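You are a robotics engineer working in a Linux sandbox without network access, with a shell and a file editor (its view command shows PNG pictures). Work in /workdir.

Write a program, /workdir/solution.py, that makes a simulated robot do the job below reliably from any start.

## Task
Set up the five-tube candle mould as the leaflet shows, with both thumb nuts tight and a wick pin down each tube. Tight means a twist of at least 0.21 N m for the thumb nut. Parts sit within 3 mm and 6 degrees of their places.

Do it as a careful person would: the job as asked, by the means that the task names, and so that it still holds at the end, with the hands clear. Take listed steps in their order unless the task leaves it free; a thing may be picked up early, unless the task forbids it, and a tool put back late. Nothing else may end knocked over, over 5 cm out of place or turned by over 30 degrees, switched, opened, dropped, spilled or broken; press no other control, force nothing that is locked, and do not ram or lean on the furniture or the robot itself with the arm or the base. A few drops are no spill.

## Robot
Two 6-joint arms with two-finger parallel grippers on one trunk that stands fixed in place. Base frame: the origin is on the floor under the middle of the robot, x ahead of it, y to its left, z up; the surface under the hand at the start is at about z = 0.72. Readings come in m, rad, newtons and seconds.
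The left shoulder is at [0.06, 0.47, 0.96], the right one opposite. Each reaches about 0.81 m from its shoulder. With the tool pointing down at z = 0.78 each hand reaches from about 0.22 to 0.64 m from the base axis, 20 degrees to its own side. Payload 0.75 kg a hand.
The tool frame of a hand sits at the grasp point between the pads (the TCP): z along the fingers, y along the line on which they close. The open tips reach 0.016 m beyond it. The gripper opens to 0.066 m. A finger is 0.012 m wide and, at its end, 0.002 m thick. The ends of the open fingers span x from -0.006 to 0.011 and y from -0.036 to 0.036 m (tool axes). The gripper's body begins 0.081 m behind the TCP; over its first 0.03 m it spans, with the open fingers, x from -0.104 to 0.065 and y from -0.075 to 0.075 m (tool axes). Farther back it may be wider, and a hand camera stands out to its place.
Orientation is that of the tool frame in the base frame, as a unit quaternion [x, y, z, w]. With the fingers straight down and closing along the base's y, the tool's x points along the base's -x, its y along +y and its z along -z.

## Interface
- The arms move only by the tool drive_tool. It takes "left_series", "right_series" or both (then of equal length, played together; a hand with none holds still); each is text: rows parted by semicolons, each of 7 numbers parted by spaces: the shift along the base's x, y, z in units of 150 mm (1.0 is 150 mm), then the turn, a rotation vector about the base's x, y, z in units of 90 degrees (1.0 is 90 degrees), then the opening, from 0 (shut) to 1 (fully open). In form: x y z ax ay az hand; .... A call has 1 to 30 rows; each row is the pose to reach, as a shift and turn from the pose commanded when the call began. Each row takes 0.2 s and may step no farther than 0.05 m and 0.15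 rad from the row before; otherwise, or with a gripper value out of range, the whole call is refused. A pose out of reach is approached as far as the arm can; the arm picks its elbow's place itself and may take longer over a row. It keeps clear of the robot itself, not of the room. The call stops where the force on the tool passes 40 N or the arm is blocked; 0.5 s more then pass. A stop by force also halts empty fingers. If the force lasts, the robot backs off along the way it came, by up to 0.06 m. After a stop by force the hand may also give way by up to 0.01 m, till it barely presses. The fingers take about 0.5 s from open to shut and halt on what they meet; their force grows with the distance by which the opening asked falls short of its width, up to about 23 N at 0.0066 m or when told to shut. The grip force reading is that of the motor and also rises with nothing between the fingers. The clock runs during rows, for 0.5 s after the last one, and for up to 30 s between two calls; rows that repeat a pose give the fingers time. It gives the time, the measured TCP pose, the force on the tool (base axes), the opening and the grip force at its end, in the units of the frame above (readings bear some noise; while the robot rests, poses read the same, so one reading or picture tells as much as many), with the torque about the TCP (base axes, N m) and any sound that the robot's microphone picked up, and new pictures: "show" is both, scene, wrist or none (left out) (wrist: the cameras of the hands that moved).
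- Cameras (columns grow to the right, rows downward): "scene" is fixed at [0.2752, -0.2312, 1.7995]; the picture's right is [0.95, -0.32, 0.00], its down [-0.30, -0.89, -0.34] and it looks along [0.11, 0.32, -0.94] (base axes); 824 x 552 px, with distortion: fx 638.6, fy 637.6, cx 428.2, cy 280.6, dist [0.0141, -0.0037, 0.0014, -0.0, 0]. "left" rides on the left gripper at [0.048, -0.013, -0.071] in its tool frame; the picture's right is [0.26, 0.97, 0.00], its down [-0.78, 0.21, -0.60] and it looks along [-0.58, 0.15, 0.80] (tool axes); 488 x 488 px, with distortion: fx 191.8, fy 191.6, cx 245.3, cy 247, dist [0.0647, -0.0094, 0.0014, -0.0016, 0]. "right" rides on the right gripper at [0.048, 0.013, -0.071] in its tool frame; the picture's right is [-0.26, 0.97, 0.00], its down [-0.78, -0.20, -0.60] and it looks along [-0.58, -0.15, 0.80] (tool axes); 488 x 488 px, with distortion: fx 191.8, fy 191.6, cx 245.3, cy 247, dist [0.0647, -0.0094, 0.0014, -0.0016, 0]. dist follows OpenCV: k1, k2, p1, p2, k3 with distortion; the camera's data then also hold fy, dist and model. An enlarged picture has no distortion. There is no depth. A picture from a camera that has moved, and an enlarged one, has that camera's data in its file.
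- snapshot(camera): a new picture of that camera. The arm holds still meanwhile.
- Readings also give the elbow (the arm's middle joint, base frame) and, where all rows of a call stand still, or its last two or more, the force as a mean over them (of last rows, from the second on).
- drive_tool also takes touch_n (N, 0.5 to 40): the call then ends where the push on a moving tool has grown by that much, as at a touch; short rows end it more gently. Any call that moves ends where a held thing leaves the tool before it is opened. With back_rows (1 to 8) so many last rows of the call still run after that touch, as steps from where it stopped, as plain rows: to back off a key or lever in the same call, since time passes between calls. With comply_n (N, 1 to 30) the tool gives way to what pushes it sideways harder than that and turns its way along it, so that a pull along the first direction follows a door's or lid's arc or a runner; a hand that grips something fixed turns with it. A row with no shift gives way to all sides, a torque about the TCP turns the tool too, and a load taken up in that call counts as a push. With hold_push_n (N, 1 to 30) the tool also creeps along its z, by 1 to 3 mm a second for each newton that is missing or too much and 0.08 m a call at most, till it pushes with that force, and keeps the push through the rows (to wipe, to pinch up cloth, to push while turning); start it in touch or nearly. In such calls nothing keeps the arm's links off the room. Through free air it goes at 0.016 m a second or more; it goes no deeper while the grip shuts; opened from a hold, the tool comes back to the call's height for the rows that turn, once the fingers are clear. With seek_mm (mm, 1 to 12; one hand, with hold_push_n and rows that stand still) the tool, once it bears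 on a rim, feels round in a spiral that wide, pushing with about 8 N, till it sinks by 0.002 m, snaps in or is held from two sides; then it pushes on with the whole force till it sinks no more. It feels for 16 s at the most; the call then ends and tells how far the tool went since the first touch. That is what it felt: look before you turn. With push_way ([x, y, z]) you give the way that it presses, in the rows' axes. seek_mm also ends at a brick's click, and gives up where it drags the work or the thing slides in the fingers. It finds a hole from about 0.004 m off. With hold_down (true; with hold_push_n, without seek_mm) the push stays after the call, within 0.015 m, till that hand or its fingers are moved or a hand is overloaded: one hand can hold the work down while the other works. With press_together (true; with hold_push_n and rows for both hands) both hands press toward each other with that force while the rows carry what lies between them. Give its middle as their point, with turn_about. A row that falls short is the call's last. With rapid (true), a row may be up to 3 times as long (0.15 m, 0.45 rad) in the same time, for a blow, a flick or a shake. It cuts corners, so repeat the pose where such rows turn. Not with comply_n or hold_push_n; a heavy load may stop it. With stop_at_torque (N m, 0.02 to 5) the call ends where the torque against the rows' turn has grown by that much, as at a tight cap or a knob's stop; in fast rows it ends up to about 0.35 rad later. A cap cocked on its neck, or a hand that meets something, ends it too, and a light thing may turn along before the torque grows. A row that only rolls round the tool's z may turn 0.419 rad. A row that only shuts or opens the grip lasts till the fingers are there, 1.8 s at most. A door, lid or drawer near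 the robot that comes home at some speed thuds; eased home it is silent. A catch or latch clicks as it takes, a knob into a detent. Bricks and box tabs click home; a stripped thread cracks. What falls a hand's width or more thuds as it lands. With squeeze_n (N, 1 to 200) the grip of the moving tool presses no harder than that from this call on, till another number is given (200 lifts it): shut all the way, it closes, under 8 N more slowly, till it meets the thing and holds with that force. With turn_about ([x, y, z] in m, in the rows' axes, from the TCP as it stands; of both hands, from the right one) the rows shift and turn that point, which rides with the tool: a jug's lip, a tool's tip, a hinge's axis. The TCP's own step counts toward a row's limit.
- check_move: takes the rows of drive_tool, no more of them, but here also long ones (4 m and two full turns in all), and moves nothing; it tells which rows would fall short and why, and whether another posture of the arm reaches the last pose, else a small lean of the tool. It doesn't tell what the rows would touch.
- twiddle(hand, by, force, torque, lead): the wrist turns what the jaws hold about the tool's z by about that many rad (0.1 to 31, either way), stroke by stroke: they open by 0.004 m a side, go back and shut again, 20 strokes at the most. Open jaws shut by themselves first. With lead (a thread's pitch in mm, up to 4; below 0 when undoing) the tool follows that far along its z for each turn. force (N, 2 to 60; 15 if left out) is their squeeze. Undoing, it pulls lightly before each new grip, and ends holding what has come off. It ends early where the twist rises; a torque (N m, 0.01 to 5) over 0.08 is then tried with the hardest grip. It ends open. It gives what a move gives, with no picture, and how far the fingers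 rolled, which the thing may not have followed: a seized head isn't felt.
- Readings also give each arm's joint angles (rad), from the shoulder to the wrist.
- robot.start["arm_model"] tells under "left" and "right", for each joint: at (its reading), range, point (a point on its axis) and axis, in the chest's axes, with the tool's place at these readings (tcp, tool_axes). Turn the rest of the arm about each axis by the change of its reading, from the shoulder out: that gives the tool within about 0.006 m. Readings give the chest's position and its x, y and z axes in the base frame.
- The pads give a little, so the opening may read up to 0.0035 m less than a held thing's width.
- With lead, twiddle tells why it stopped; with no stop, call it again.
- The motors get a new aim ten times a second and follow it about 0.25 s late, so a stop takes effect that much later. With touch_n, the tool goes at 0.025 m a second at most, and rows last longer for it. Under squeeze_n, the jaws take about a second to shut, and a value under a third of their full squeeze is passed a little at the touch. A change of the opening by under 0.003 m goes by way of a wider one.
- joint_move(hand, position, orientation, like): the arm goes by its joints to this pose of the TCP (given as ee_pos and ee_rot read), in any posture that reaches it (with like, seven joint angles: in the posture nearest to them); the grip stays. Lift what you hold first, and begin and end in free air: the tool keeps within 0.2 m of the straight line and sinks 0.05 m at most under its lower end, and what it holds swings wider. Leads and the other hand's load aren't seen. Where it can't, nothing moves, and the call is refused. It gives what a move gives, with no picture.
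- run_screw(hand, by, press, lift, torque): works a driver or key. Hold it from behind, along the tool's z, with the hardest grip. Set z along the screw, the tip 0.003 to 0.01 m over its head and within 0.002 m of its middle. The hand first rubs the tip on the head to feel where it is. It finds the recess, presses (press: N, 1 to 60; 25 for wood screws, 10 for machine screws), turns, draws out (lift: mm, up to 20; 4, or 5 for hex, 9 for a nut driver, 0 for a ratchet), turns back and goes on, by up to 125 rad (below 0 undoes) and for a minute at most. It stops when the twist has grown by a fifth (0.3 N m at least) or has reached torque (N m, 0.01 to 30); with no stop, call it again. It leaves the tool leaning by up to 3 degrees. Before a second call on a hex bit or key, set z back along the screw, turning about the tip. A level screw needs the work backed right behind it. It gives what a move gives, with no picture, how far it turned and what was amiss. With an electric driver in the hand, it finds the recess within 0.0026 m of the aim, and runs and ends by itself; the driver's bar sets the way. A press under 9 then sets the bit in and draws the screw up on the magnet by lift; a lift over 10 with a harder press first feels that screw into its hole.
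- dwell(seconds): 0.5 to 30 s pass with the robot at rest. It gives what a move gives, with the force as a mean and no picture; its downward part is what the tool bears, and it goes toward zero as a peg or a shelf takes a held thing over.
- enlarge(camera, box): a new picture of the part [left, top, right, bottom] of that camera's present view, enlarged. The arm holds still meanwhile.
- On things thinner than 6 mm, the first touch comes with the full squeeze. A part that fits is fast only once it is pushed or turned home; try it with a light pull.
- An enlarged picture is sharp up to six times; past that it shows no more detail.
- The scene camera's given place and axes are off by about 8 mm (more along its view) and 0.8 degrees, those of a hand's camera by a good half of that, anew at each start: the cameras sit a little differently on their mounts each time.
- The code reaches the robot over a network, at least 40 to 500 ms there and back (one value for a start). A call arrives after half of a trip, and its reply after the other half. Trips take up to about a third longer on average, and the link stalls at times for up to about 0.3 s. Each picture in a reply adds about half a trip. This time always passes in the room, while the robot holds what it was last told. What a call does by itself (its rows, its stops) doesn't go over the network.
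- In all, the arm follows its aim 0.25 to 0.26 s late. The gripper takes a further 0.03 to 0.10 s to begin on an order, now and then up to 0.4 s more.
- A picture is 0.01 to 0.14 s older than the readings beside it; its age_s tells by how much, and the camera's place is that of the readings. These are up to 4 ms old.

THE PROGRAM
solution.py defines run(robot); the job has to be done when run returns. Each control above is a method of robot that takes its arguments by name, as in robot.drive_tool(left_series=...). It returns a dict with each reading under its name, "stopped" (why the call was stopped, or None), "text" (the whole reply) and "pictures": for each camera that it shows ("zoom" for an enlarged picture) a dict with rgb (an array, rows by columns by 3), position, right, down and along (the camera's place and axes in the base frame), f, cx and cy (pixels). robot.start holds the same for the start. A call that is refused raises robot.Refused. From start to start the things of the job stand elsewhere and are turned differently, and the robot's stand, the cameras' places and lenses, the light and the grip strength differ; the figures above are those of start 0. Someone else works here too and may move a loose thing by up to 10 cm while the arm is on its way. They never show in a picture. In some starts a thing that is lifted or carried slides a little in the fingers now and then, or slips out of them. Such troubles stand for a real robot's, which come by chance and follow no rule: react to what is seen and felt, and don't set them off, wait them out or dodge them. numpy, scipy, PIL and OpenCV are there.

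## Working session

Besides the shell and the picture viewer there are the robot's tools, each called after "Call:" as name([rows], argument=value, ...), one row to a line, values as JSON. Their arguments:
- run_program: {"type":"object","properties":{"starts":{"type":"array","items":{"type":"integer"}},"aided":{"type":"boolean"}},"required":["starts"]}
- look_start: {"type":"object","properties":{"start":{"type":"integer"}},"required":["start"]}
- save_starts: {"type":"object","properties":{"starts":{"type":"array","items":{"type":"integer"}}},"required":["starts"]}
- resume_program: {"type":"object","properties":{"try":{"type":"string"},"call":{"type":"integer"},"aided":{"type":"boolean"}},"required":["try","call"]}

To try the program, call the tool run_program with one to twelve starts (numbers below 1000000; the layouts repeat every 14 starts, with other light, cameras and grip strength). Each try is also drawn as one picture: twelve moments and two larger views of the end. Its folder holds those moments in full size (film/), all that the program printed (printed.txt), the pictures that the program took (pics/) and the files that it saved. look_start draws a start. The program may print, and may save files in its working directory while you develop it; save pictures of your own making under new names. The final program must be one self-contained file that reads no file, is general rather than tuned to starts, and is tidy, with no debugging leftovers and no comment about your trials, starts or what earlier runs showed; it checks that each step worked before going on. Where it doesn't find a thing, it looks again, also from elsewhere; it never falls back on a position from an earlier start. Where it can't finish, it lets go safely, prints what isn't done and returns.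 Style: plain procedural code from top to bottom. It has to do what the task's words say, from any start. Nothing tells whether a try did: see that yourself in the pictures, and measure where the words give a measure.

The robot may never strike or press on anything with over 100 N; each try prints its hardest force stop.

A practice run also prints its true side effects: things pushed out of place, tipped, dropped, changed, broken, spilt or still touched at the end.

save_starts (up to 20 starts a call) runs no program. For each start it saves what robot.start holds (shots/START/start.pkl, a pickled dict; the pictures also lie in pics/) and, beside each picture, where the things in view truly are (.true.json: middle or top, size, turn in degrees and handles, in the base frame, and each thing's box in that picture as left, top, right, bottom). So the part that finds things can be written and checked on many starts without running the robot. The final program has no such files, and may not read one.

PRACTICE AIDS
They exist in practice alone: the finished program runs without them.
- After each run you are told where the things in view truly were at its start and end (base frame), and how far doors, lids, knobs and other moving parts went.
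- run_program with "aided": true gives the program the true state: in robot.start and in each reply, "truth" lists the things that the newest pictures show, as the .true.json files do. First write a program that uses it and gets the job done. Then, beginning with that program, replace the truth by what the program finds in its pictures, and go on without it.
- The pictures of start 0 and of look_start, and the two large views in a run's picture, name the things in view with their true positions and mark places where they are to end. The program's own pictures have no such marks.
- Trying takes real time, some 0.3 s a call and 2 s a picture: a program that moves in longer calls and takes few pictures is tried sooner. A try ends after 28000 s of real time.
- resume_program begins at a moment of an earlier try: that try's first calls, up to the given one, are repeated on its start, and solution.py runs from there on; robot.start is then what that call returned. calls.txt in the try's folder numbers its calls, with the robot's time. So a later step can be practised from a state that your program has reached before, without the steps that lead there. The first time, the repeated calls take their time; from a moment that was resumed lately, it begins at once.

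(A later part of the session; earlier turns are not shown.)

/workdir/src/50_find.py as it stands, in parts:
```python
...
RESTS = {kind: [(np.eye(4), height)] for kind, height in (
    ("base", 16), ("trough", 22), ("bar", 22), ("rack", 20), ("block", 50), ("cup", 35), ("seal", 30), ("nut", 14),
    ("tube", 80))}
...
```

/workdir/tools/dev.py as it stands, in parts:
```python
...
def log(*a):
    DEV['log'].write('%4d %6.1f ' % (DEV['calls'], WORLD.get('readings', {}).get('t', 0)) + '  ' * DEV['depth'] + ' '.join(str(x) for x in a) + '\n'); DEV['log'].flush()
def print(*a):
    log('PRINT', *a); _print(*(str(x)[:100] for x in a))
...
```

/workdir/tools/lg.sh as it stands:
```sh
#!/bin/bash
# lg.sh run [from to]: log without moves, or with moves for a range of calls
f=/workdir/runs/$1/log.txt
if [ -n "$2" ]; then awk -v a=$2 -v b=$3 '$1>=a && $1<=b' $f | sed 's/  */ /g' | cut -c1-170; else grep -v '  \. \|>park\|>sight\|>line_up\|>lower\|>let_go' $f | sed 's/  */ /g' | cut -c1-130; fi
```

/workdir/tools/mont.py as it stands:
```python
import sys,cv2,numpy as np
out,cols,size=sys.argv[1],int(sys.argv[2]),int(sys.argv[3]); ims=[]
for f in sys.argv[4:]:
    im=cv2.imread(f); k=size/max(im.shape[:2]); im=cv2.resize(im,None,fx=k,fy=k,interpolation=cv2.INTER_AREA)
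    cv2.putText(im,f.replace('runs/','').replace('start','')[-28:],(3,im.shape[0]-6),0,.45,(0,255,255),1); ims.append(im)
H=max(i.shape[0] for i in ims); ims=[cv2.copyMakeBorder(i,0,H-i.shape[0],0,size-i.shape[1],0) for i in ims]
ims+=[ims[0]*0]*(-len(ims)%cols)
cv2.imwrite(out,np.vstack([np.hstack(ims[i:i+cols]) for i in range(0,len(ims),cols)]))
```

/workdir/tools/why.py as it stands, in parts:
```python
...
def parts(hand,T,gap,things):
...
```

```bash
cd /workdir && tools/lg.sh 017_start29 479 494 | grep -v THING| cut -c1-150; tools/lg.sh 017_start35 250 275 | grep -v THING| cut -c1-150;  tools/lg.sh 017_start32 1033 1050 | grep -v THING| cut -c1-150; grep -h "held thing" runs/017_start29/log.txt | head -1
```

```text
 479 782.4 fit f102 score 0.59 n 266 d [-0.3 -1. -0.5 0.8 0.1 0.1]
 479 782.4 STEP bar
 479 782.4 >take left bar@[386. 295. 722.] [386.8 297.8 748.7]/1
 479 782.4 >park right
 480 785.0 . dr l [341.7 12.5 913.9] e [ 1.5 -0.3 0.7] [ 0.2 -0.2 0.2] F [ 0. 1. -5.] Mz -0.11 g 31.7 f 0 
 481 791.8 . dr l [392.1 299.5 914.2] e [5.2 1.7 3.2] [-0. -0.4 -0. ] F [ 8. -5. -2.] Mz -0.1 g 31.7 f 0 
 482 793.9 . dr l [384.7 296.1 799.1] e [-2.2 -1.7 0.4] [ 0.3 -0.1 0.4] F [ 3. -0. 3.] Mz -0.01 g 31.7 f 0 
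 483 793.9 fit f103 score 0.65 n 254 d [ 0.2 -1.6 -1.3 -0. -0.2 -0.3]
 484 795.8 . dr l [386.7 299.5 769.1] e [ 1.3 0.9 -0.3] [-0. 0. -0.2] F [ 2. -2. 3.] Mz 0.07 g 31.7 f 0 
 485 795.8 fit f104 score 0.66 n 225 d [ 0. -0.4 -0.3 -0. -0.1 0. ]
 485 795.8 >line_up left [385.1 298.8 747.1]/0 ([ 3. 0. 10.]) 0 1.00
 486 797.8 . dr l [385.3 298.4 756.7] e [ 0.1 -0.4 -0.3] [-0. 0. -0.1] F [ 2. -0. 4.] Mz -0.06 g 31.7 f 0 
 487 799.5 . dr l [382.8 298.4 746.9] e [-2.4 -0. -0.6] [0.1 0.8 0.1] F [-6. 4. 4.] Mz -0.02 g 31.7 f 0 
 488 800.4 . dr l [386.2 297.8 746.9] e [ 1.4 -0.8 -0. ] [-0.2 -0.3 0.2] F [-4. 1. 4.] Mz 0.12 g 31.7 f 0 
 489 801.3 . dr l [386.2 298.2 746.9] e [ 0.9 -0.4 -0. ] [-0.1 -0.3 -0.2] F [-3. 2. 2.] Mz -0.04 g 31.7 f 0 
 490 802.6 . dr l [386. 299.2 746.7] e [ 0.7 0.6 -0.2] [ 0.2 -0.2 -0.1] F [-4. 3. 3.] Mz -0.04 g 17.7 f 22 
 491 804.5 . dr l [385.6 298.7 771.8] e [ 0.5 -0.1 -0.3] [-0.2 0.1 -0.1] F [ 6. -5. -7.] Mz 0.01 g 17.7 f 22 
 491 804.5 >sight_held left
 492 804.5 fit f105 score 0.61 n 173 d [ 0.2 0.2 0.6 0. -0.3 -0.1]
 492 804.5 >set_in left 0
 493 807.4 . dr l [386.3 300.5 915.2] e [ 0.6 1.8 -6.4] [-0.1 -0.2 0. ] F [ 2. -1. 4.] Mz -0.02 g 0.0 f 17 stopped in row 8 (left hand): the held thin
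 493 807.4 PRINT Trouble: the left arm was stopped: stopped in row 8 (left hand): the held thing left the tool; the commanded pose is now the measured
 493 807.4 CAL left [-1.24 -0.08 -0.25 3.86 0.1 1.95] [ 1.7 0.97 -4.09 0.4 -0.06 0.27]
 493 807.4 CAL right [ 0. 0.28 -0.5 -1.09 1.22 1.82] [ 1.77 3.48 6.76 -0.41 -0.3 0.32]
 250 425.2 . dr r [ 371.2 -147.9 765.3] e [-0.6 -0.5 -0.8] [-0.5 0. 0. ] F [-4. -7. 4.] Mz -0.02 g 24.3 f 33 
 251 426.0 . dr r [ 371.3 -147.7 765.2] e [-0.3 -0.3 -0. ] [-0.1 0.1 -0.1] F [-3. -5. 3.] Mz -0.01 g 24.3 f 33 
 251 426.0 >lower right [ 371.7 -147.5 755.5]/24 [[-4.16 -0.02 25.78]] (10 3)
 252 427.4 . dr r [ 371.8 -146.5 762.6] e [0.5 1.3 1.4] [ 0.1 -0.1 0.1] F [-2. -6. 4.] Mz 0.01 g 24.3 f 33 
 253 428.9 . dr r [ 372.3 -146.7 762.3] e [0.6 0.5 3.6] [ 0.1 -0.2 -0. ] F [-5. -7. 9.] Mz -0.02 g 24.3 f 34 
 254 431.9 . dr r [ 372.7 -147.2 761.7] e [ 0.4 -0.6 -0.6] [-0.2 -0.2 -0.1] F [-0. -0. 8.] Mz -0.04 g 24.3 f 33 
 255 434.9 . dr r [ 372.2 -148.7 756.8] e [-0.5 -1.4 -4.9] [ 0.1 0.5 -0.4] F [-2. -3. 4.] Mz -0.24 g 24.3 f 32 
 256 436.3 . dr r [ 372.4 -148.7 754.6] e [ 0.5 -1. 1.8] [-0.3 -0.1 0.2] F [-5. -8. 5.] Mz -0.09 g 24.3 f 33 
 257 437.7 . dr r [ 372.5 -148.6 754.3] e [0.1 0.1 3.7] [-0.1 -0.2 -0. ] F [ -7. -10. 13.] Mz 0.05 g 24.3 f 33 
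 257 437.7 <lower -1.16
 257 437.7 >let_go right
 258 438.6 . dr r [ 372.6 -148.7 754.6] e [ 0.1 -0.2 -1.7] [-0. 0.2 0.3] F [ 2. 2. -1.] Mz -0.08 g 24.3 f 34 
 259 439.6 . dr r [ 372.7 -146.5 754.3] e [ 0.2 2.1 -2. ] [0.4 0.1 0.5] F [ 2. 1. -3.] Mz -0.02 g 33.2 f 0 
 260 441.6 . dr r [ 371.9 -149.2 787.6] e [-0.6 -0.6 -1.8] [ 0. -0. -0.] F [ 4. 6. -5.] Mz 0.01 g 33.2 f 0 
 260 441.6 >check_seat right seal@[ 377. -154. 729.] -80
 261 441.6 fit f058 score 0.78 n 114 d [-0. 0.7 0.7 -0.4 -0.1 0. ]
 261 441.6 >lay_ready
 261 441.6 >plan_halt bar@[614. -61. 721.] [336.7 -82.9 832.9]/0 (tube@[ 376. -153. 748.] tube@[ 356. -118. 748.] tube@[337. -83. 748.] tube@[317. -48
 261 441.6 <plan_halt {cost=11.09 hand=right spot=[ 355. -360. 720.4]/0}
 261 441.6 >take right bar@[614. -61. 721.] [609.4 -61.9 747.9]/31
 261 441.6 >park left
 262 455.1 . dr r [ 370.5 -151.2 907.8] e [-1.3 -2.1 -3.9] [-0.2 0.1 -0.5] F [ 1. -1. -5.] Mz -0.02 g 32.5 f 0 
 263 458.4 . dr r [608.9 -59.6 921.7] e [-0.5 2.4 2.2] [-0.1 -0.3 0.6] F [-16. -11. -2.] Mz 0.09 g 32.5 f 0 
 264 460.4 . dr r [609.9 -62.1 799.9] e [ 0.5 -0.1 2. ] [ 0.3 -0.3 0. ] F [1. 1. 3.] Mz -0.05 g 32.5 f 0 
 265 460.4 fit f059 score 0.79 n 130 d [-0.4 0.6 -1.4 0. 0. 0.1]
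 266 462.3 . dr r [609.7 -62.7 767.1] e [ 0.9 -0.4 -1.3] [-0.1 0.3 -0.2] F [-10. -8. 3.] Mz 0.05 g 32.5 f 0 
 267 462.3 fit f060 score 0.76 n 208 d [ 0.4 0.1 -0.1 0. 0. -0. ]
 267 462.3 >line_up right [608.8 -62. 746.3]/31 ([ 3. 0. 10.]) 0 1.00
 268 464.0 . dr r [608.1 -63.3 753.5] e [-0.7 -1.3 -2.8] [-0.1 0.1 -0. ] F [4. 4. 2.] Mz -0.06 g 32.5 f 0 
 269 465.4 . dr r [609.2 -62.1 752.7] e [0.5 0.1 4.9] [-0. -0.3 -0.1] F [-9. -7. 4.] Mz 0.07 g 32.5 f 0 
 270 466.8 . dr r [608.5 -61.4 745.5] e [-0.6 0.8 -1.3] [-0.1 0.1 0.1] F [-10. -8. 4.] Mz 0.03 g 32.5 f 0 
 271 468.0 . dr r [609.4 -61.2 745.5] e [ 0.3 1. -1.3] [-0.1 -0.1 -0.1] F [-3. -4. 4.] Mz 0.01 g 18.7 f 33 
 272 469.8 . dr r [606.4 -61.4 764. ] e [-2.4 0.6 -7.4] [0. 0.3 0.2] F [16. 12. -7.] Mz -0.04 g 18.7 f 33 
 272 469.8 >sight_held right
 273 469.8 fit f061 score 0.75 n 202 d [ 0.6 0.5 0. 0. -0.1 -0.1]
 273 469.8 >set_down right [ 355. -360. 720.4]/0
 274 472.2 . dr r [609.4 -61.3 896.5] e [ 3.1 0. -25.6] [ 0.1 -0.1 -0.5] F [5. 4. 2.] Mz 0.02 g 0.0 f 24 stopped in row 8 (right hand): the held thing
 274 472.2 PRINT Trouble: the right arm was stopped: stopped in row 8 (right hand): the held thing left the tool; the commanded pose is now the measur
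 274 472.2 CAL left [ 0.08 0.07 -0.08 1.72 -2.69 0.04] [-4.43 1.7 4.04 0.15 0.03 -0.17]
 274 472.2 CAL right [ 0.45 0.39 -0.17 -3.68 0.35 1.64] [-1.25 -2.02 1.1 0.34 -0.32 -0.13]
1033 1922.6 fit f209 score 0.61 n 223 d [ 0.3 0.3 -0.2 0.1 0. -0. ]
1034 1922.6 fit f210 score 0.58 n 104 d [ 0.1 0.4 0.1 0.1 0.3 -6.9]
1034 1922.6 >check_seat left nut@[283. 209. 854.] 120
1035 1922.6 fit f211 score 0.58 n 104 d [ 0.2 0.4 0. 0.2 0.2 -6.7]
1035 1922.6 STEP pin
1035 1922.6 >take right pin@[ 538. -251. 724.] [ 538.1 -257.4 848. ]/48
1035 1922.6 >park left
1036 1926.2 . dr l [282.7 208.4 907.3] e [-1.4 0.6 -3.6] [ 0.4 0.5 -0.1] F [-0. 1. -4.] Mz 0.08 g 41.6 f 0 
1037 1933.0 . dr l [ 61.1 199.2 1002.9] e [ 1.1 -0.8 2.9] [-0.2 0. 0.4] F [ 0. -6. 1.] Mz 0.16 g 41.6 f 0 
1038 1938.2 . dr r [ 537.8 -255.9 910.6] e [-0.3 1.5 -1.8] [-0.7 0.2 0. ] F [-13. -2. 0.] Mz -0.09 g 27.2 f 0 
1039 1939.2 . dr r [ 538.4 -257.8 900.3] e [ 0.4 -0.4 2.3] [ 0. -0.5 0.1] F [1. 0. 4.] Mz 0.03 g 27.2 f 0 
1040 1939.2 fit f212 score 0.58 n 104 d [-1.1 1.8 0.4 -0. 0.3 0. ]
1041 1941.3 . dr r [ 538.1 -256.3 870.4] e [ 0.5 -0.8 -0. ] [ 0.1 -0.1 -0.3] F [ 1. -0. 2.] Mz 0.01 g 27.2 f 0 
1042 1941.3 fit f213 score 0.57 n 106 d [ 0.2 0.4 0.3 -0. 0. -0. ]
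1042 1941.3 >line_up right [ 537.8 -255.1 848.7]/48 ([ 3. 0. 10.]) 0 1.00
1043 1943.3 . dr r [ 537.2 -255.5 857.9] e [-0.6 -0.4 -0.8] [0.2 0.4 0. ] F [-11. -2. 2.] Mz 0.04 g 27.2 f 0 
1044 1945.1 . dr r [ 536.9 -255.5 848.4] e [-0.3 0. -1.1] [-0. 0.1 0.2] F [-4. -1. 3.] Mz 0.06 g 27.2 f 0 
1045 1946.5 . dr r [ 537.4 -254.5 848.1] e [ 0.2 1. -1.3] [ 0.1 0.2 -0. ] F [0. 1. 2.] Mz -0.25 g 11.9 f 33 
1046 1948.1 . dr r [ 536.7 -256.7 858.9] e [-1.1 -1.6 -4.9] [-0.6 0.3 0.2] F [ 8. 3. -10.] Mz -0.08 g 12.0 f 33 
1047 1950.0 . dr r [ 537.1 -254.2 878.8] e [-0.7 0.9 -5. ] [-0.3 0.5 0.2] F [ 3. 1. -10.] Mz 0.13 g 12.0 f 33 
1048 1951.7 . dr r [ 540.6 -255.1 904.6] e [ 2.8 -0.1 0.9] [ 0.6 -1.1 -0.1] F [-1. -0. 2.] Mz -0.02 g 0.0 f 25 stopped in row 5 (right hand): the held
1048 1951.7 PRINT Trouble: the right arm was stopped: stopped in row 5 (right hand): the held thing left the tool; the commanded pose is now the measu
1048 1951.7 CAL left [ 0.97 0.13 0.01 -3.07 0.15 3.02] [-1.23 -2.15 -2.65 0.05 0.28 -0.1 ]
1048 1951.7 CAL right [-0.32 -0.21 0.1 1.68 -0.28 -0.94] [-0.43 -1.35 -6.19 0.22 -0.07 -0.02]
 493  807.4     . dr l [386.3 300.5 915.2] e [ 0.6  1.8 -6.4] [-0.1 -0.2  0. ] F [ 2. -1.  4.] Mz -0.02 g 0.0 f 17 stopped in row 8 (left hand): the held thing left the tool; the commanded pose is now the measured one
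```

```bash
cd /workdir; ls runs/017_start29/film | tail -4; python3 tools/mont.py v/a.jpg 2 820 $(ls runs/017_start29/film/* | tail -2) $(ls runs/017_start35/film/* | tail -2) $(ls runs/017_start32/film/* | tail -2)
```

```text
08_372s.png
09_543s.png
10_675s.png
11_807s.png
```

View /workdir/v/a.jpg

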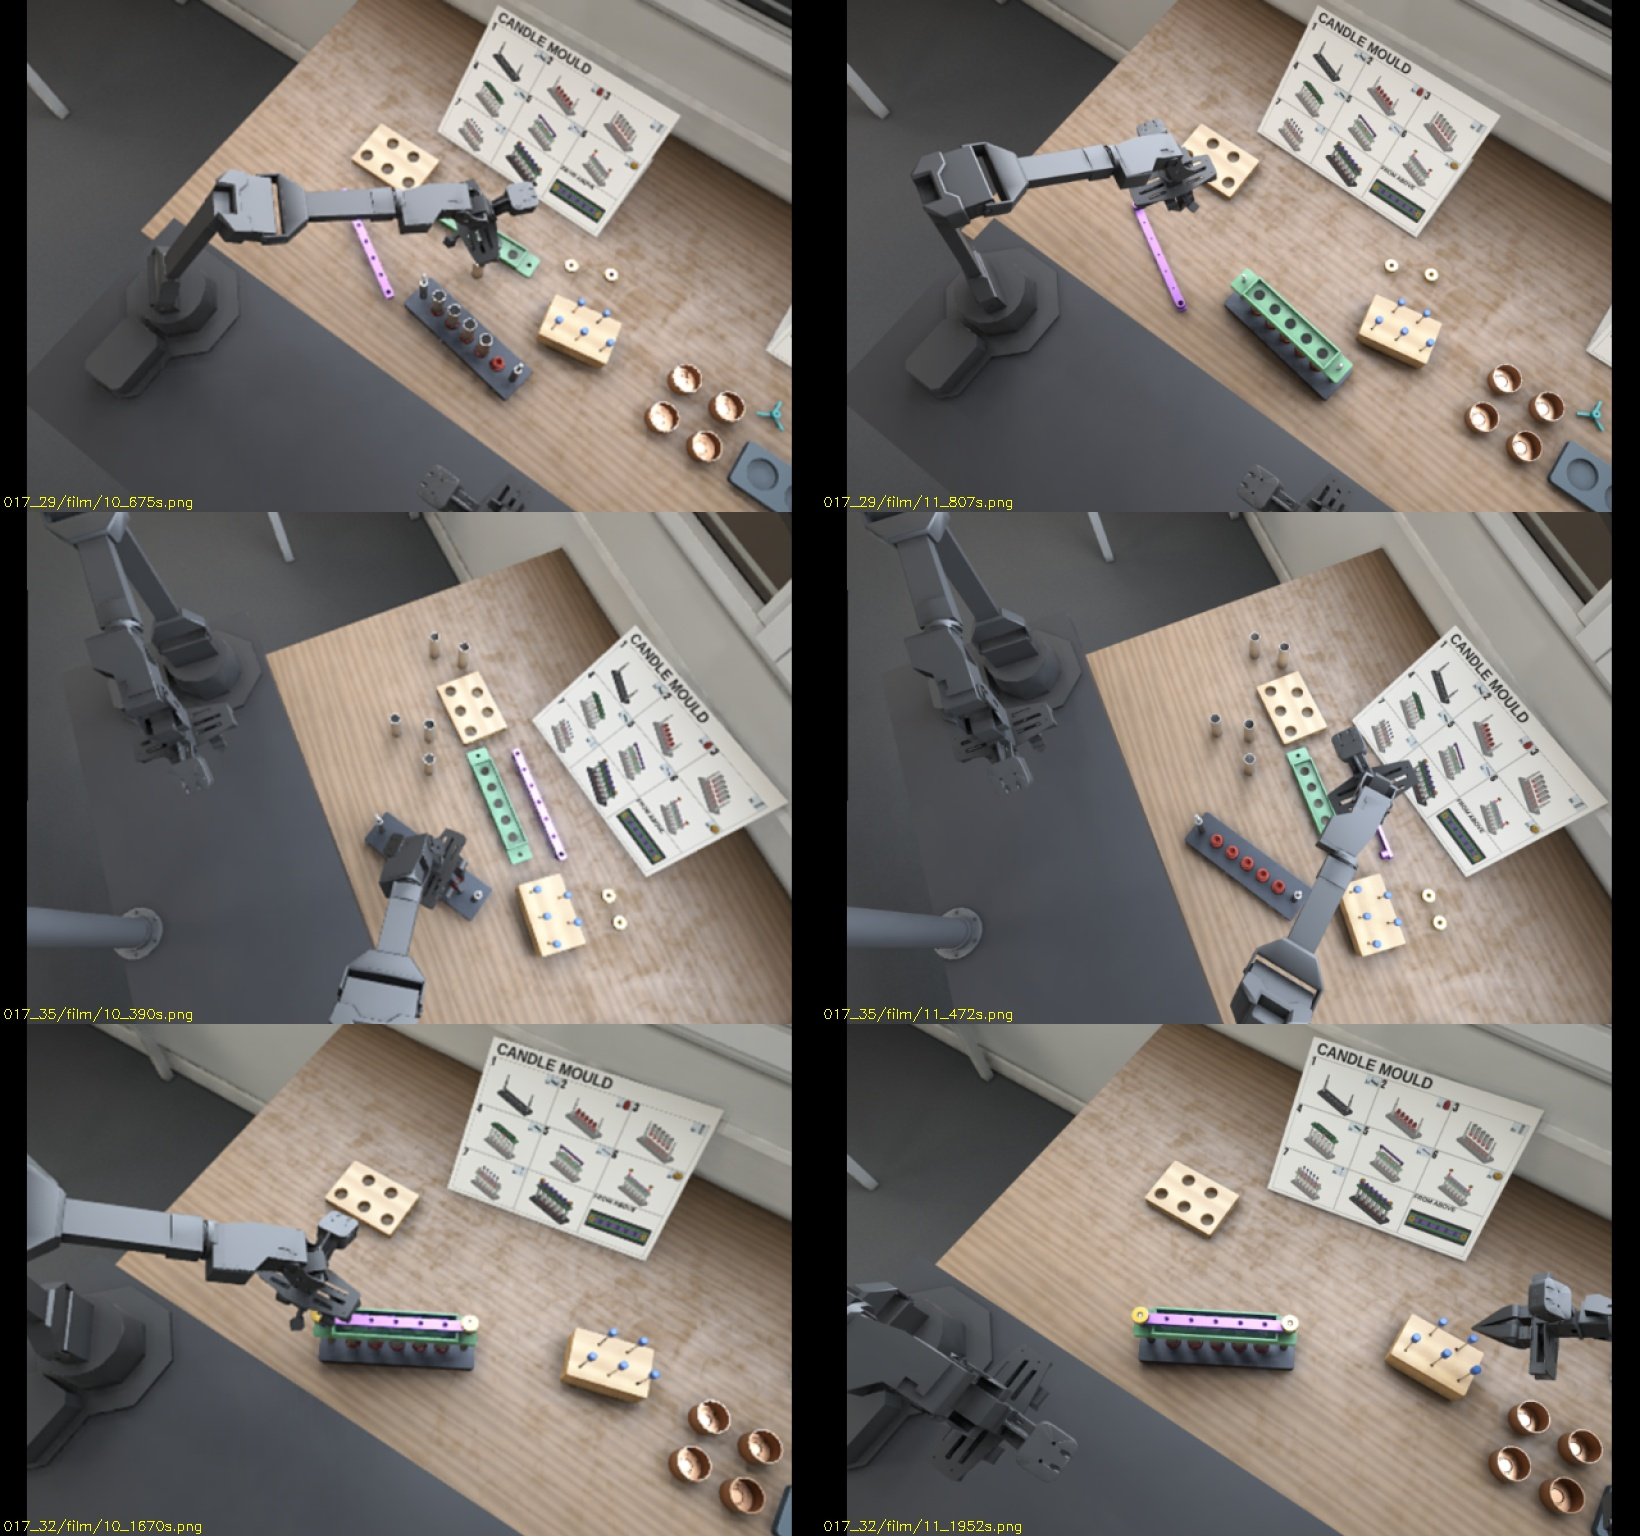

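```bash
cd /workdir
cat > tools/slides.py <<'E'
import re,glob,sys,numpy as np
for f in sorted(glob.glob('runs/%s*/log.txt'%sys.argv[1])):
    kind=None;prev='';out=[];n=0;ff=[]
    for l in open(f):
        m=re.search(r'>take \w+ (\w+)@',l)
        if m: kind=m[1]; k=0; n+=1
        m=re.search(r'g 2\d\.\d f (\d\d)',l)
        if m: ff.append(int(m[1]))
        m=re.search(r'fit (f\d+) score (\S+) n \d+ d \[(.*)\]',l)
        if m and '>sight_held' in prev:
            d=np.array(m[3].split(),float); k+=1
            if abs(d[2])>1.5 or abs(d[3:5]).max()>2 or float(m[2])<.45: out.append('%s %s#%d %s %s %s'%(l.split()[0],kind,k,m[1],m[2],d.tolist()))
        prev=l
    print(f[5:16],'takes',n,'force',np.median(ff) if ff else 0,*out,sep='\n    ' if 0 else ' | ')
E
python3 tools/slides.py 017; python3 tools/slides.py 013; tail -5 runs/017_start29/calls.txt; cat runs/017_start29/printed.txt
```

```text
017_start28 | takes | 2 | force | 33.0
017_start29 | takes | 13 | force | 22.0 | 169 seal#1 f045 0.60 [-0.2, -0.1, -2.4, 0.2, -0.0, -0.0] | 237 bar#1 f059 0.58 [0.6, 0.1, 2.3, -1.4, 0.2, 0.2]
017_start30 | takes | 15 | force | 33.0
017_start31 | takes | 18 | force | 32.0 | 402 tube#1 f085 0.65 [-3.0, 2.1, 3.0, 0.5, 0.6, 0.0] | 512 tube#4 f106 0.58 [4.3, 4.7, 0.5, 4.2, -3.9, -0.0] | 821 nut#4 f158 0.64 [0.2, -0.1, -0.1, 3.3, 0.7, -0.2]
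017_start32 | takes | 16 | force | 33.0 | 367 tube#2 f090 0.70 [-0.2, 0.5, -2.7, 0.5, 0.1, -0.0]
017_start34 | takes | 16 | force | 27.0
017_start35 | takes | 6 | force | 33.0
017_start36 | takes | 8 | force | 33.0 | 152 seal#2 f039 0.75 [-0.6, 0.3, -2.5, -0.1, 0.3, -0.0] | 218 seal#2 f053 0.67 [-0.0, -0.0, -1.6, 0.1, 0.2, -0.0]
017_start37 | takes | 7 | force | 26.0 | 98 seal#4 f029 0.74 [-1.9, 1.6, 0.4, 4.8, 5.5, 0.0]
017_start38 | takes | 4 | force | 32.0
017_start40 | takes | 4 | force | 33.0
017_start41 | takes | 7 | force | 33.0
013_start24 | takes | 4 | force | 0
013_start4/ | takes | 14 | force | 0
013_start7/ | takes | 15 | force | 0
013_start9/ | takes | 13 | force | 0
489 801.3 s drive_tool
490 802.6 s drive_tool
491 804.5 s drive_tool
492 804.8 s enlarge
493 807.4 s drive_tool
Trouble: the left arm was stopped: stopped in row 8 (left hand): the held thing left the tool; the commanded 
real 896 cpu 80 sim 807
```

```bash
cd /workdir && tools/lg.sh 017_start34 238 262 | grep -v THING| cut -c1-140; tools/lg.sh 017_start34 519 540 | grep -v THING| cut -c1-140
```

```text
 238 382.8 fit f057 score 0.75 n 114 d [ 0.9 -1.1 0.3 0.1 -0. 0. ]
 238 382.8 >lay_ready
 238 382.8 >plan_halt bar@[642. 72. 721.] [452. 73.8 834.1]/0 (tube@[449. -6. 750.] tube@[450. 34. 750.] tube@[452. 74. 750.] tube@[454. 114
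 238 382.8 <plan_halt {cost=17.81 hand=left spot=[295. 365. 721.1]/0}
 238 382.8 >take left bar@[642. 72. 721.] [636.4 72.7 747.6]/38
 238 382.8 >park right
 239 415.3 . dr l [444.7 153.3 911.9] e [-1.4 -2.1 -0.6] [ 0. 0.3 -0.5] F [-0. -0. -5.] Mz 0.01 g 32.2 f 0 
 240 419.3 . dr l [637.4 75.5 923.4] e [1. 2.8 2.1] [0.2 0.2 0.3] F [-10. 7. -1.] Mz -0.07 g 32.2 f 0 
 241 421.6 . dr l [634.4 74.6 794. ] e [-2. 1.8 -3.6] [ 0.3 0.7 -0. ] F [-14. 9. 3.] Mz 0.04 g 32.2 f 0 
 242 421.6 fit f058 score 0.78 n 111 d [-0.2 -0. 0.1 0. 0. 0.1]
 243 422.7 . dr l [638.4 72.5 773.4] e [ 2. -0.1 3.7] [ 0.1 -0.6 -0.1] F [-13. 10. 4.] Mz -0.05 g 32.2 f 0 
 244 422.7 fit f059 score 0.76 n 143 d [-0.2 0.6 0.1 0. 0. -0.1]
 244 422.7 >line_up left [635.8 72.4 747.8]/38 ([ 3. 0. 10.]) 0 1.00
 245 424.5 . dr l [639.8 70. 767.9] e [ 4. -2.4 10. ] [-0.6 -1.1 0.1] F [-10. 8. 8.] Mz -0.05 g 32.0 f 0 
 246 425.9 . dr l [640.4 69.8 767. ] e [ 4.6 -2.5 9.2] [-1. -1.2 0. ] F [ 5. -2. 11.] Mz 0.01 g 31.0 f 0 
 246 425.9 PRINT Trouble: the left arm is held back
 246 425.9 >survey
 246 425.9 >park left
 247 428.4 . dr l [631.1 71.9 900.1] e [ -9.3 2.1 -21.4] [ 1.4 2.1 -0.2] F [ 2. -1. -5.] Mz -0.06 g 32.2 f 0 
 248 429.2 . dr l [639.7 69.7 923.7] e [-0.7 -0.1 2.2] [ 0. -0.2 -0.2] F [-16. 9. -1.] Mz -0.1 g 32.2 f 0 
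 249 435.3 . dr l [ 61.2 201.3 1000. ] e [ 1.2 1.3 -0. ] [-0.3 0.2 0.3] F [ 1. -6. 0.] Mz -0.02 g 32.2 f 0 
 249 435.3 >park right
 259 435.3 >lay_ready
 259 435.3 >plan_halt bar@[642. 72. 721.] [452. 73.8 834.1]/0 (tube@[449. -6. 750.] tube@[450. 34. 750.] tube@[452. 74. 750.] tube@[454. 114
 259 435.3 <plan_halt {cost=14.08 hand=left spot=[310. 125. 721.1]/0}
 259 435.3 >take left bar@[642. 72. 721.] [637.8 97.2 746.4]/35
 259 435.3 >park right
 260 459.4 . dr l [604.5 78.1 931.3] e [-33.3 -19.1 11.4] [ 3.8 0.2 -8.6] F [-12. 9. -0.] Mz -0.09 g 32.2 f 0 
 261 460.7 . dr l [636.5 97.3 920.5] e [-1.3 0. 0.6] [-0.2 -0. -0.5] F [-15. 10. -1.] Mz -0.1 g 32.2 f 0 
 262 462.7 . dr l [636.3 98.4 793. ] e [-1.5 1.1 -3.4] [ 0.4 0.6 -0.3] F [-13. 9. 3.] Mz -0.06 g 32.2 f 0 
 519 826.4 fit f107 score 0.64 n 242 d [-0.1 -0.3 0.4 0.7 -0.1 -0.3]
 519 826.4 STEP bar
 519 826.4 >take left bar@[310. 124. 721.] [311.4 121.9 748.5]/1
 519 826.4 >park right
 520 828.8 . dr l [451.3 79.3 915.3] e [ 1.6 0.5 -0.2] [ 0.2 -0.2 0.1] F [ 1. -0. -5.] Mz 0.03 g 32.0 f 0 
 521 831.7 . dr l [311.1 120.8 913.7] e [-0.4 -1.1 1.4] [-0.7 -0.1 -0.1] F [ 7. -7. -2.] Mz -0.06 g 32.0 f 0 
 522 833.7 . dr l [312.5 120.7 800.7] e [ 1.1 -1.2 2.3] [-0.2 -0.2 0. ] F [ 1. -2. 2.] Mz 0.01 g 32.0 f 0 
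 523 833.7 fit f108 score 0.78 n 235 d [ 0.5 -2.8 -0.4 0. 0.1 -1.2]
 524 835.5 . dr l [310. 120.9 769.9] e [ 0.8 0.8 -0.2] [0.3 0.1 0.3] F [ 0. -1. 2.] Mz 0.13 g 32.0 f 0 
 525 835.5 fit f109 score 0.76 n 230 d [-0.1 0.1 0. 0. 0.1 -0. ]
 525 835.5 >line_up left [309.3 120.1 748.1]/0 ([ 3. 0. 10.]) 0 1.00
 526 837.3 . dr l [309.2 121. 756.5] e [-0.1 0.9 -1.5] [ 0.1 -0. 0.1] F [ 2. -1. 3.] Mz 0.07 g 32.0 f 0 
 527 838.7 . dr l [308.3 120.6 750.2] e [-1. 0.3 1.3] [ 0.2 -0. -0.3] F [-2. 4. 3.] Mz -0.02 g 32.0 f 0 
 528 839.6 . dr l [308.3 119.1 748.8] e [-0.8 -1.1 -0.4] [-0.3 0.2 0. ] F [-3. 4. 2.] Mz 0.04 g 32.0 f 0 
 529 840.4 . dr l [310. 119.8 748.6] e [ 0.9 -0.2 -0.2] [ 0. -0.4 -0.4] F [-2. 4. 3.] Mz 0.04 g 32.0 f 0 
 530 841.7 . dr l [309.7 120. 748.5] e [ 0.6 0. -0.3] [ 0.1 -0.3 -0.3] F [-1. 2. 2.] Mz -0.06 g 17.4 f 27 
 531 843.5 . dr l [308. 120.2 771.3] e [-1.3 0.1 -1.8] [0. 0.2 0.2] F [ 2. -4. -6.] Mz 0.07 g 17.4 f 27 
 531 843.5 >sight_held left
 532 843.5 fit f110 score 0.81 n 77 d [ 0.3 -0. 0.2 -0. -0.1 -0.2]
 532 843.5 >set_in left 0
 533 846.2 . dr l [308.1 121.9 921.8] e [ 0.1 1.7 -2.3] [0.2 0. 0.3] F [ 1. -1. -6.] Mz -0.03 g 17.4 f 27 
 534 848.5 . dr l [450.1 72.3 925.8] e [-0.9 1. 2.6] [ 0. 0.3 -0.4] F [-12. 10. -3.] Mz 0.13 g 17.4 f 27 
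 534 848.5 >sight_held left
 535 848.5 fit f111 score 0.71 n 75 d [ 0.2 -0. 0. -0. -0.2 -0.1]
 535 848.5 >sight_seat left 0 [451.1 71.3 861.6]/1
 536 850.6 . dr l [507.3 84.7 909.9] e [ 0.8 -2.3 -1.8] [-0.4 -0.3 0.2] F [-0. -1. -0.] Mz 0.05 g 17.4 f 27 
 537 852.0 . dr l [504.4 88.2 917.2] e [-2.1 1.2 5.5] [ 0.2 0.1 -0.4] F [-3. 1. -2.] Mz 0.08 g 17.4 f 27 
 537 852.0 PRINT Trouble: the left arm is held back
 537 852.0 CAL left [ 1.31 0.36 -0.54 -4.01 0.92 0.35] [-3.72 -0.41 -5.44 -0.05 -0.21 0.1 ]
 537 852.0 CAL right [ 1.02 0.36 -0.45 -2.19 0.03 2.67] [ 3.36 3.57 -3.15 0.09 -0.15 0.19]
```

```bash
cd /workdir
cat > tools/nut.sh <<'E'
#!/bin/bash
# strokes of screw_down: tool z, grip gap, then swing results
awk '/>screw_down/{on=1;print} /<plan_strokes|PRINT/{print} /STEP/{on=0} on&&/>line_up/{printf "\n%s z%s ",$1,$(NF-6)} on&&/ \. dr/&&/ f [1-9][0-9]/{s=$0; sub(/.*F /,"",s); sub(/ f [0-9]+/,"",s); sub(/stopped in/,"STOP",s); sub(/ \(.*hand\): the/,"",s); sub(/ grew.*/,"",s); printf "%s | ",s}' /workdir/runs/$1/log.txt | sed 's/  */ /g' | cut -c1-230
E
chmod +x tools/nut.sh; tools/nut.sh 017_start32; echo; tools/nut.sh 017_start31 | head -48
```

```text
 513 903.3 >screw_down nut@[402. -1. 862.] -120
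 513 903.3 <plan_strokes (right [-1. 0. 20.1]/6 6.46 3.67)

518 z884.3]/6 [-10. -14. -0.] Mz -0.05 g 25.4 | [-1. -2. 4.] Mz -0.03 g 25.4 | [-11. -18. -2.] Mz 0.1 g 25.0 | 
528 z883.9]/6 [-0. -0. 4.] Mz -0.1 g 26.6 | [-3. -1. 6.] Mz -0.06 g 26.6 | [ -9. -14. 2.] Mz 0.15 g 26.6 | 
538 z883.4]/6 [-3. -6. 1.] Mz -0.12 g 25.4 | [-5. -8. 2.] Mz -0.13 g 25.4 | [-4. -6. 3.] Mz 0.16 g 25.1 | 
553 z]/6 [4. 5. 5.] Mz -0.09 g 26.6 | [-2. -2. 5.] Mz -0.04 g 26.6 | [-4. -6. 2.] Mz 0.08 g 26.8 | 
563 z882.1]/6 [ 0. -2. 1.] Mz 0.03 g 26.0 | [-2. -3. 3.] Mz 0.02 g 25.9 | [-11. -17. -3.] Mz 0.12 g 25.1 | 
573 z881.6]/6 [3. 4. 6.] Mz 0.07 g 26.8 | [ 8. 11. 8.] Mz 0.09 g 26.8 | [-11. -18. -2.] Mz 0.07 g 26.8 | 
586 z881.2]/6 [-12. -12. 1.] Mz -0.08 g 25.3 | [-11. -14. -0.] Mz -0.07 g 25.3 | [ 7. 11. 6.] Mz 0.08 g 24.9 | 
598 z880.9]/6 [-12. -14. 0.] Mz -0.04 g 26.7 | [-10. -13. 3.] Mz 0.01 g 26.7 | [-10. -17. 0.] Mz 0.13 g 26.7 | 
608 z]/6 [-1. -2. -0.] Mz -0.03 g 25.5 | [4. 5. 1.] Mz -0.03 g 25.5 | [-11. -18. -5.] Mz 0.11 g 24.8 | 
619 z879.6]/6 [-2. -3. 2.] Mz 0.0 g 26.6 | [6. 6. 6.] Mz 0.0 g 26.6 | [-11. -18. -2.] Mz 0.11 g 26.6 | 
630 z878.9]/6 [2. 2. 5.] Mz -0.1 g 25.4 | [6. 8. 7.] Mz -0.06 g 25.4 | [ -8. -12. 1.] Mz 0.14 g 24.8 | 
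640 z878.6]/6 [1. 2. 4.] Mz 0.0 g 26.7 | [9. 9. 9.] Mz -0.13 g 26.7 | [-10. -16. -0.] Mz 0.14 g 26.7 | 
652 z877.9]/6 [ 1. -2. 5.] Mz -0.05 g 25.3 | [9. 9. 9.] Mz -0.07 g 25.2 | [-10. -17. 0.] Mz 0.12 g 25.1 | 
663 z877.3]/6 [-5. -6. -0.] Mz -0.08 g 26.7 | [-2. -3. 2.] Mz -0.04 g 26.7 | [-4. -6. 1.] Mz 0.12 g 26.7 | 
673 z876.7]/6 [5. 5. 5.] Mz -0.05 g 24.8 | [7. 7. 8.] Mz -0.04 g 24.8 | [-4. -4. -0.] Mz -0.03 g 0.3 STOP row 25 held thing left the tool; the commanded pose is now the measured one | 
683 z876.8]/6 [ 9. 10. 8.] Mz -0.02 g 24.9 | [ 8. 10. 10.] Mz 0.02 g 24.9 | [ -8. -11. -3.] Mz 0.04 g 22.2 STOP row 13 torque | 
693 z876.6]/6 [7. 9. 7.] Mz -0.14 g 25.2 | [10. 12. 8.] Mz -0.09 g 25.2 | [10. 9. 2.] Mz 0.31 g 24.9 | 
703 z876.7]/6 [2. 5. 5.] Mz -0.13 g 25.3 | [2. 3. 4.] Mz -0.08 g 25.3 | [-7. -7. -3.] Mz 0.15 g 22.7 STOP row 14 torque | 
714 z876.9]/6 [ 9. 11. 7.] Mz -0.09 g 25.3 | [ 9. 11. 6.] Mz -0.05 g 25.3 | [10. 11. 1.] Mz 0.36 g 25.7 | 
725 z876.8]/6 [-1. 0. 5.] Mz -0.12 g 25.4 | [4. 6. 7.] Mz -0.12 g 25.4 | [-11. -13. -4.] Mz -0.17 g 25.1 STOP row 4 torque | 
736 z876.9]/6 [5. 8. 7.] Mz -0.11 g 25.2 | [ 8. 10. 10.] Mz -0.11 g 25.1 | [9. 9. 3.] Mz 0.3 g 25.6 | 
750 z876.9]/6 [2. 3. 5.] Mz -0.08 g 25.4 | [4. 5. 7.] Mz -0.08 g 25.4 | [-11. -14. -4.] Mz -0.17 g 25.3 STOP row 5 torque | 
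762 z]/6 [-6. -6. 1.] Mz 0.02 g 25.3 | [-7. -7. 2.] Mz -0.12 g 25.3 | [ -9. -10. -3.] Mz -0.12 g 25.0 STOP row 13 torque | 
776 z]/6 [-4. -3. 0.] Mz -0.14 g 25.5 | [-12. -15. -0.] Mz -0.17 g 25.5 | [-8. -9. -2.] Mz -0.12 g 25.0 STOP row 11 torque | 
796 z]/6 [ -9. -11. 0.] Mz -0.14 g 25.7 | [-7. -8. 3.] Mz -0.12 g 25.7 | [-10. -13. -4.] Mz -0.02 g 25.5 STOP row 14 torque | 
810 z877.2]/6 [2. 1. 4.] Mz -0.2 g 25.7 | [-2. -1. 4.] Mz -0.16 g 25.7 | [-10. -13. -4.] Mz -0.02 g 24.9 STOP row 13 torque | 821 1492.7 PRINT Trouble: the nut binds on its thread
 833 1499.5 >screw_down nut@[400. -1. 857.] -120
 833 1499.5 <plan_strokes (right [-1. 0. 20.1]/6 6.63 3.67)

837 z876.9]/6 [ -8. -10. 0.] Mz -0.1 g 26.6 | [-7. -8. -1.] Mz -0.04 g 26.6 | [-11. -12. -4.] Mz -0.24 g 25.2 STOP row 7 torque | 
848 z876.7]/6 [3. 3. 5.] Mz -0.14 g 26.5 | [-1. -2. 6.] Mz -0.12 g 26.5 | [-10. -14. -5.] Mz 0.02 g 24.9 STOP row 21 torque | 889 1600.2 >screw_down nut@[283. 208. 861.] 120
 889 1600.2 <plan_strokes (left [-0. 0. 20.]/0 5.41 0.52)

893 z882.6]/0 [1. 0. 6.] Mz -0.07 g 26.4 | [1. 1. 8.] Mz -0.12 g 26.4 | [-1. 0. 7.] Mz 0.08 g 26.3 | [-0. 2. 7.] Mz 0.13 g 26.3 | 
906 z881.1]/0 [-0. 0. 3.] Mz 0.02 g 27.0 | [-0. 1. 8.] Mz 0.0 g 27.0 | [-2. 0. 7.] Mz 0.11 g 27.0 | [-3. 3. 7.] Mz 0.21 g 27.0 | 
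919 z880.6]/0 [0. 2. 7.] Mz -0.03 g 26.7 | [1. 1. 9.] Mz 0.01 g 26.7 | [ 0. -3. 6.] Mz 0.08 g 26.7 | [-0. 2. 7.] Mz 0.12 g 26.6 | 
931 z879.4]/0 [1. 0. 4.] Mz 0.0 g 25.2 | [0. 1. 8.] Mz 0.12 g 25.2 | [-1. 1. 6.] Mz 0.1 g 25.2 | [-4. 5. 7.] Mz 0.19 g 25.2 | 
944 z878.3]/0 [1. 2. 4.] Mz -0.06 g 25.8 | [ 2. -0. 8.] Mz 0.01 g 25.8 | [ 0. -1. 5.] Mz 0.08 g 24.9 | [-1. 2. 7.] Mz 0.14 g 24.9 | 
957 z877.4]/0 [0. 1. 6.] Mz -0.07 g 26.1 | [-1. 1. 11.] Mz -0.04 g 26.1 | [-0. -1. 10.] Mz 0.09 g 24.9 | [-2. 3. 9.] Mz 0.18 g 24.9 | 
970 z876.6]/0 [ 0. -1. 6.] Mz -0.12 g 26.1 | [1. 0. 8.] Mz -0.15 g 26.1 | [-0. -3. 4.] Mz 0.11 g 25.3 | 
981 z876.2]/0 [ 3. -0. 7.] Mz -0.04 g 26.6 | [0. 0. 8.] Mz -0.02 g 26.6 | [ 2. -1. 8.] Mz 0.11 g 26.6 | 
992 z875.6]/0 [-1. -0. 2.] Mz 0.11 g 25.2 | [-1. -1. 8.] Mz 0.11 g 25.2 | [-1. -1. 5.] Mz 0.1 g 25.1 | 
1003 z875.6]/0 [ 3. -1. 6.] Mz 0.08 g 26.4 | [ 1. -0. 9.] Mz 0.1 g 26.4 | [ 1. -0. 8.] Mz 0.12 g 26.4 | 
1013 z874.9]/0 [2. 0. 4.] Mz -0.06 g 26.7 | [0. 1. 8.] Mz 0.01 g 26.7 | [-1. 1. -1.] Mz -0.26 g 26.4 STOP row 26 torque | 
1024 z874.7]/0 [ 2. -2. 5.] Mz -0.1 g 25.7 | [ 1. -1. 10.] Mz -0.06 g 25.7 | [-2. 1. -2.] Mz 0.02 g 25.7 STOP row 4 torque | 1048 1951.7 PRINT Trouble: the right arm was stopped: stopped in row 5 (right hand): the held thing left 

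 643 1199.9 >screw_down nut@[ 433. -168. 863.] -120
 643 1199.9 <plan_strokes (right [-0. 0. 20.]/0 7.50 2.62)

647 z883.7]/0 [3. 3. 5.] Mz -0.1 g 26.4 | [2. 2. 6.] Mz -0.05 g 26.4 | [-3. -2. 3.] Mz 0.15 g 26.7 | [-4. -3. 2.] Mz 0.14 g 26.4 | 
659 z882.3]/0 [5. 4. 6.] Mz 0.01 g 24.8 | [6. 3. 9.] Mz -0.04 g 24.8 | [-0. -2. 4.] Mz 0.19 g 24.8 | [-3. -4. 2.] Mz 0.1 g 24.8 | 
673 z881.3]/0 [3. 1. 5.] Mz 0.09 g 25.3 | [2. 3. 6.] Mz 0.04 g 25.3 | [3. 2. 8.] Mz 0.11 g 25.0 | [-4. -4. 1.] Mz 0.12 g 24.9 | 
691 z879.7]/0 [-1. -2. 3.] Mz 0.01 g 26.4 | [-1. -1. 4.] Mz 0.01 g 26.4 | [6. 3. 6.] Mz 0.1 g 25.0 | [4. 1. 8.] Mz 0.14 g 25.0 | 
705 z878.6]/0 [-0. -1. 5.] Mz 0.02 g 26.5 | [0. 1. 6.] Mz 0.02 g 26.5 | [-0. -3. 5.] Mz 0.13 g 25.1 | [2. 1. 7.] Mz 0.1 g 25.1 | 
718 z878.3]/0 [ 1. -0. 3.] Mz 0.02 g 26.2 | [-2. -1. 4.] Mz -0.07 g 26.2 | [-1. -2. 3.] Mz 0.1 g 25.2 | [-1. -2. 3.] Mz 0.17 g 25.2 | 
731 z877.4]/0 [3. 0. 3.] Mz 0.04 g 26.1 | [1. 0. 4.] Mz 0.03 g 26.1 | [0. 0. 5.] Mz 0.14 g 24.8 | [-1. -1. 4.] Mz 0.13 g 24.8 | 
745 z876.6]/0 [-2. -2. 2.] Mz 0.15 g 25.3 | [ 0. -1. 4.] Mz 0.06 g 25.3 | [-5. -5. 2.] Mz 0.17 g 25.2 | [2. 1. 5.] Mz 0.41 g 24.8 | 
762 z875.7]/0 [3. 3. 0.] Mz -0.01 g 25.9 | [1. 2. 4.] Mz -0.02 g 25.9 | [-0. 0. 0.] Mz -0.47 g 24.7 STOP row 5 torque | 
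773 z875.2]/0 [-4. -3. 0.] Mz 0.1 g 26.3 | [0. 0. 3.] Mz 0.03 g 26.3 | [-0. 0. -0.] Mz -0.12 g 25.1 STOP row 16 torque | 835 1610.1 >screw_down nut@[449. 67. 864.] 120
 835 1610.1 <plan_strokes (left [-0. 0. 20.]/0 6.11 1.22)

840 z884.9]/0 [ 11. -10. 5.] Mz -0.07 g 25.1 | [-1. 1. 2.] Mz -0.1 g 25.1 | [ 5. -4. 6.] Mz 0.09 g 25.0 | [-7. 10. -0.] Mz 0.09 g 25.0 | 
853 z883.6]/0 [ 6. -6. 4.] Mz -0.09 g 26.0 | [ 9. -10. 6.] Mz -0.1 g 26.0 | [ 5. -5. 6.] Mz 0.1 g 25.2 | [ 12. -10. 7.] Mz 0.14 g 25.1 | 
868 z883.1]/0 [ 3. -3. 5.] Mz 0.06 g 25.8 | [ 7. -6. 7.] Mz 0.04 g 25.8 | [ 5. -3. 7.] Mz 0.07 g 25.6 | [ 4. -3. 4.] Mz 0.09 g 25.1 | 
881 z882.1]/0 [-4. 7. 0.] Mz -0.05 g 26.6 | [-3. 4. 2.] Mz -0.09 g 26.6 | [ 7. -8. 7.] Mz 0.12 g 26.5 | [ 6. -4. 5.] Mz 0.11 g 26.5 | 
894 z881.2]/0 [-4. 3. 3.] Mz 0.07 g 26.9 | [-1. 0. 4.] Mz 0.12 g 26.9 | [-1. 1. 6.] Mz 0.09 g 26.9 | [ 6. -6. 8.] Mz 0.11 g 26.9 | 
907 z879.8]/0 [-1. 2. 4.] Mz 0.09 g 25.9 | [ 0. -1. 5.] Mz 0.08 g 25.9 | [ 1. -2. 7.] Mz 0.1 g 25.9 | [-7. 8. 2.] Mz 0.09 g 25.8 | 
920 z879.4]/0 [ 2. -4. 4.] Mz 0.02 g 25.0 | [-3. 5. 2.] Mz 0.02 g 25.0 | [ 1. -3. 5.] Mz 0.14 g 25.0 | [-2. 1. 3.] Mz 0.11 g 25.0 | 
934 z878.2]/0 [-2. 3. 2.] Mz -0.09 g 25.6 | [0. 2. 4.] Mz -0.06 g 25.5 | [ 8. -6. 11.] Mz 0.15 g 24.9 | [ 8. -8. 4.] Mz -0.18 g 24.9 STOP row 14 torque | 
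946 z877.1]/0 [-3. 4. 0.] Mz 0.18 g 26.0 | [-0. 1. 2.] Mz 0.17 g 26.0 | [ 10. -11. 5.] Mz -0.1 g 25.9 STOP row 17 torque | 
959 z877.2]/0 [-6. 7. 1.] Mz 0.12 g 25.6 | [-1. 3. 3.] Mz 0.18 g 25.6 | [ 9. -10. 4.] Mz -0.04 g 25.9 STOP row 6 torque | 
969 z877.5]/0 [-4. 3. 1.] Mz -0.04 g 25.3 | [-0. 1. 4.] Mz 0.01 g 25.3 | [ 10. -10. 4.] Mz -0.08 g 25.3 STOP row 3 torque | 
987 z876.9]/0 [ 8. -10. 8.] Mz -0.01 g 25.4 | [ 8. -9. 8.] Mz 0.04 g 25.4 | [ 8. -8. 3.] Mz -0.11 g 25.4 STOP row 4 torque | 998 1947.5 PRINT Trouble: the nut binds on its thread
1011 1958.0 >screw_down nut@[448. 67. 857.] 120
1011 1958.0 <plan_strokes (left [-0. 0. 20.]/0 6.11 1.22)

1016 z877.2]/0 [-3. 4. 0.] Mz 0.1 g 25.3 | [ 3. -1. 3.] Mz 0.13 g 25.3 | [ 8. -8. 2.] Mz -0.34 g 25.2 STOP row 7 torque | 
1028 z]/0 [-8. 9. -0.] Mz 0.12 g 25.0 | [-8. 10. 1.] Mz 0.15 g 25.0 | [ 8. -10. 4.] Mz -0.11 g 25.1 STOP row 4 torque | 
1040 z877.4]/0 [-4. 4. 1.] Mz 0.02 g 25.3 | [ 3. -1. 3.] Mz 0.04 g 25.3 | [ 8. -8. 3.] Mz -0.17 g 25.3 STOP row 4 torque | 
1056 z877.4]/0 [-5. 6. 0.] Mz -0.01 g 25.2 | [-4. 6. 2.] Mz 0.03 g 25.2 | [ 9. -10. 4.] Mz -0.16 g 25.0 STOP row 3 torque | 
1067 z877.6]/0 [-4. 6. -1.] Mz 0.01 g 25.0 | [0. 2. 2.] Mz 0.03 g 25.0 | [ 8. -9. 4.] Mz -0.17 g 25.0 STOP row 4 torque | 1082 2059.4 PRINT Trouble: the nut binds on its thread
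1095 2070.1 >screw_down nut@[448. 67. 857.] 120
1095 2070.1 <plan_strokes (left [-0. 0. 20.]/0 6.11 1.22)

1100 z877.4]/0 [-1. 3. 1.] Mz -0.03 g 25.1 | [1. 1. 3.] Mz 0.0 g 25.1 | [ 5. -4. 2.] Mz -0.24 g 25.3 STOP row 3 torque | 
1113 z876.8]/0 [ 8. -7. 7.] Mz 0.05 g 25.1 | [ 5. -6. 7.] Mz 0.09 g 25.1 | [ 8. -9. 4.] Mz -0.21 g 25.2 STOP row 4 torque | 
1127 z877.2]/0 [-7. 9. 0.] Mz 0.0 g 25.3 | [-1. 4. 3.] Mz 0.02 g 25.3 | [ 10. -11. 4.] Mz -0.15 g 25.3 STOP row 4 torque | 
1138 z877.5]/0 [0. 1. 2.] Mz 0.03 g 25.1 | [-4. 5. 2.] Mz 0.0 g 25.1 | [ 9. -9. 4.] Mz -0.13 g 25.1 STOP row 4 torque | 
1150 z877.5]/0 [-1. 2. 1.] Mz 0.14 g 25.2 | [-1. -0. 2.] Mz 0.18 g 25.2 | [ 10. -10. 4.] Mz -0.24 g 25.8 STOP row 19 torque | 1161 2165.6 PRINT Trouble: the nut binds on its thread
1174 2176.3 >screw_down nut@[448. 67. 858.] 120
1174 2176.3 <plan_strokes (left [-0. 0. 20.]/0 6.11 1.22)

1179 z877.7]/0 [ 1. -1. 4.] Mz 0.02 g 25.0 | [0. 2. 3.] Mz -0.01 g 25.0 | [ 9. -10. 3.] Mz -0.15 g 25.2 STOP row 3 torque | 
1192 z877.3]/0 [2. 0. 3.] Mz -0.01 g 24.9 | [ 6. -5. 6.] Mz 0.01 g 24.9 | [ 8. -9. 3.] Mz -0.21 g 24.9 STOP row 4 torque | 
```

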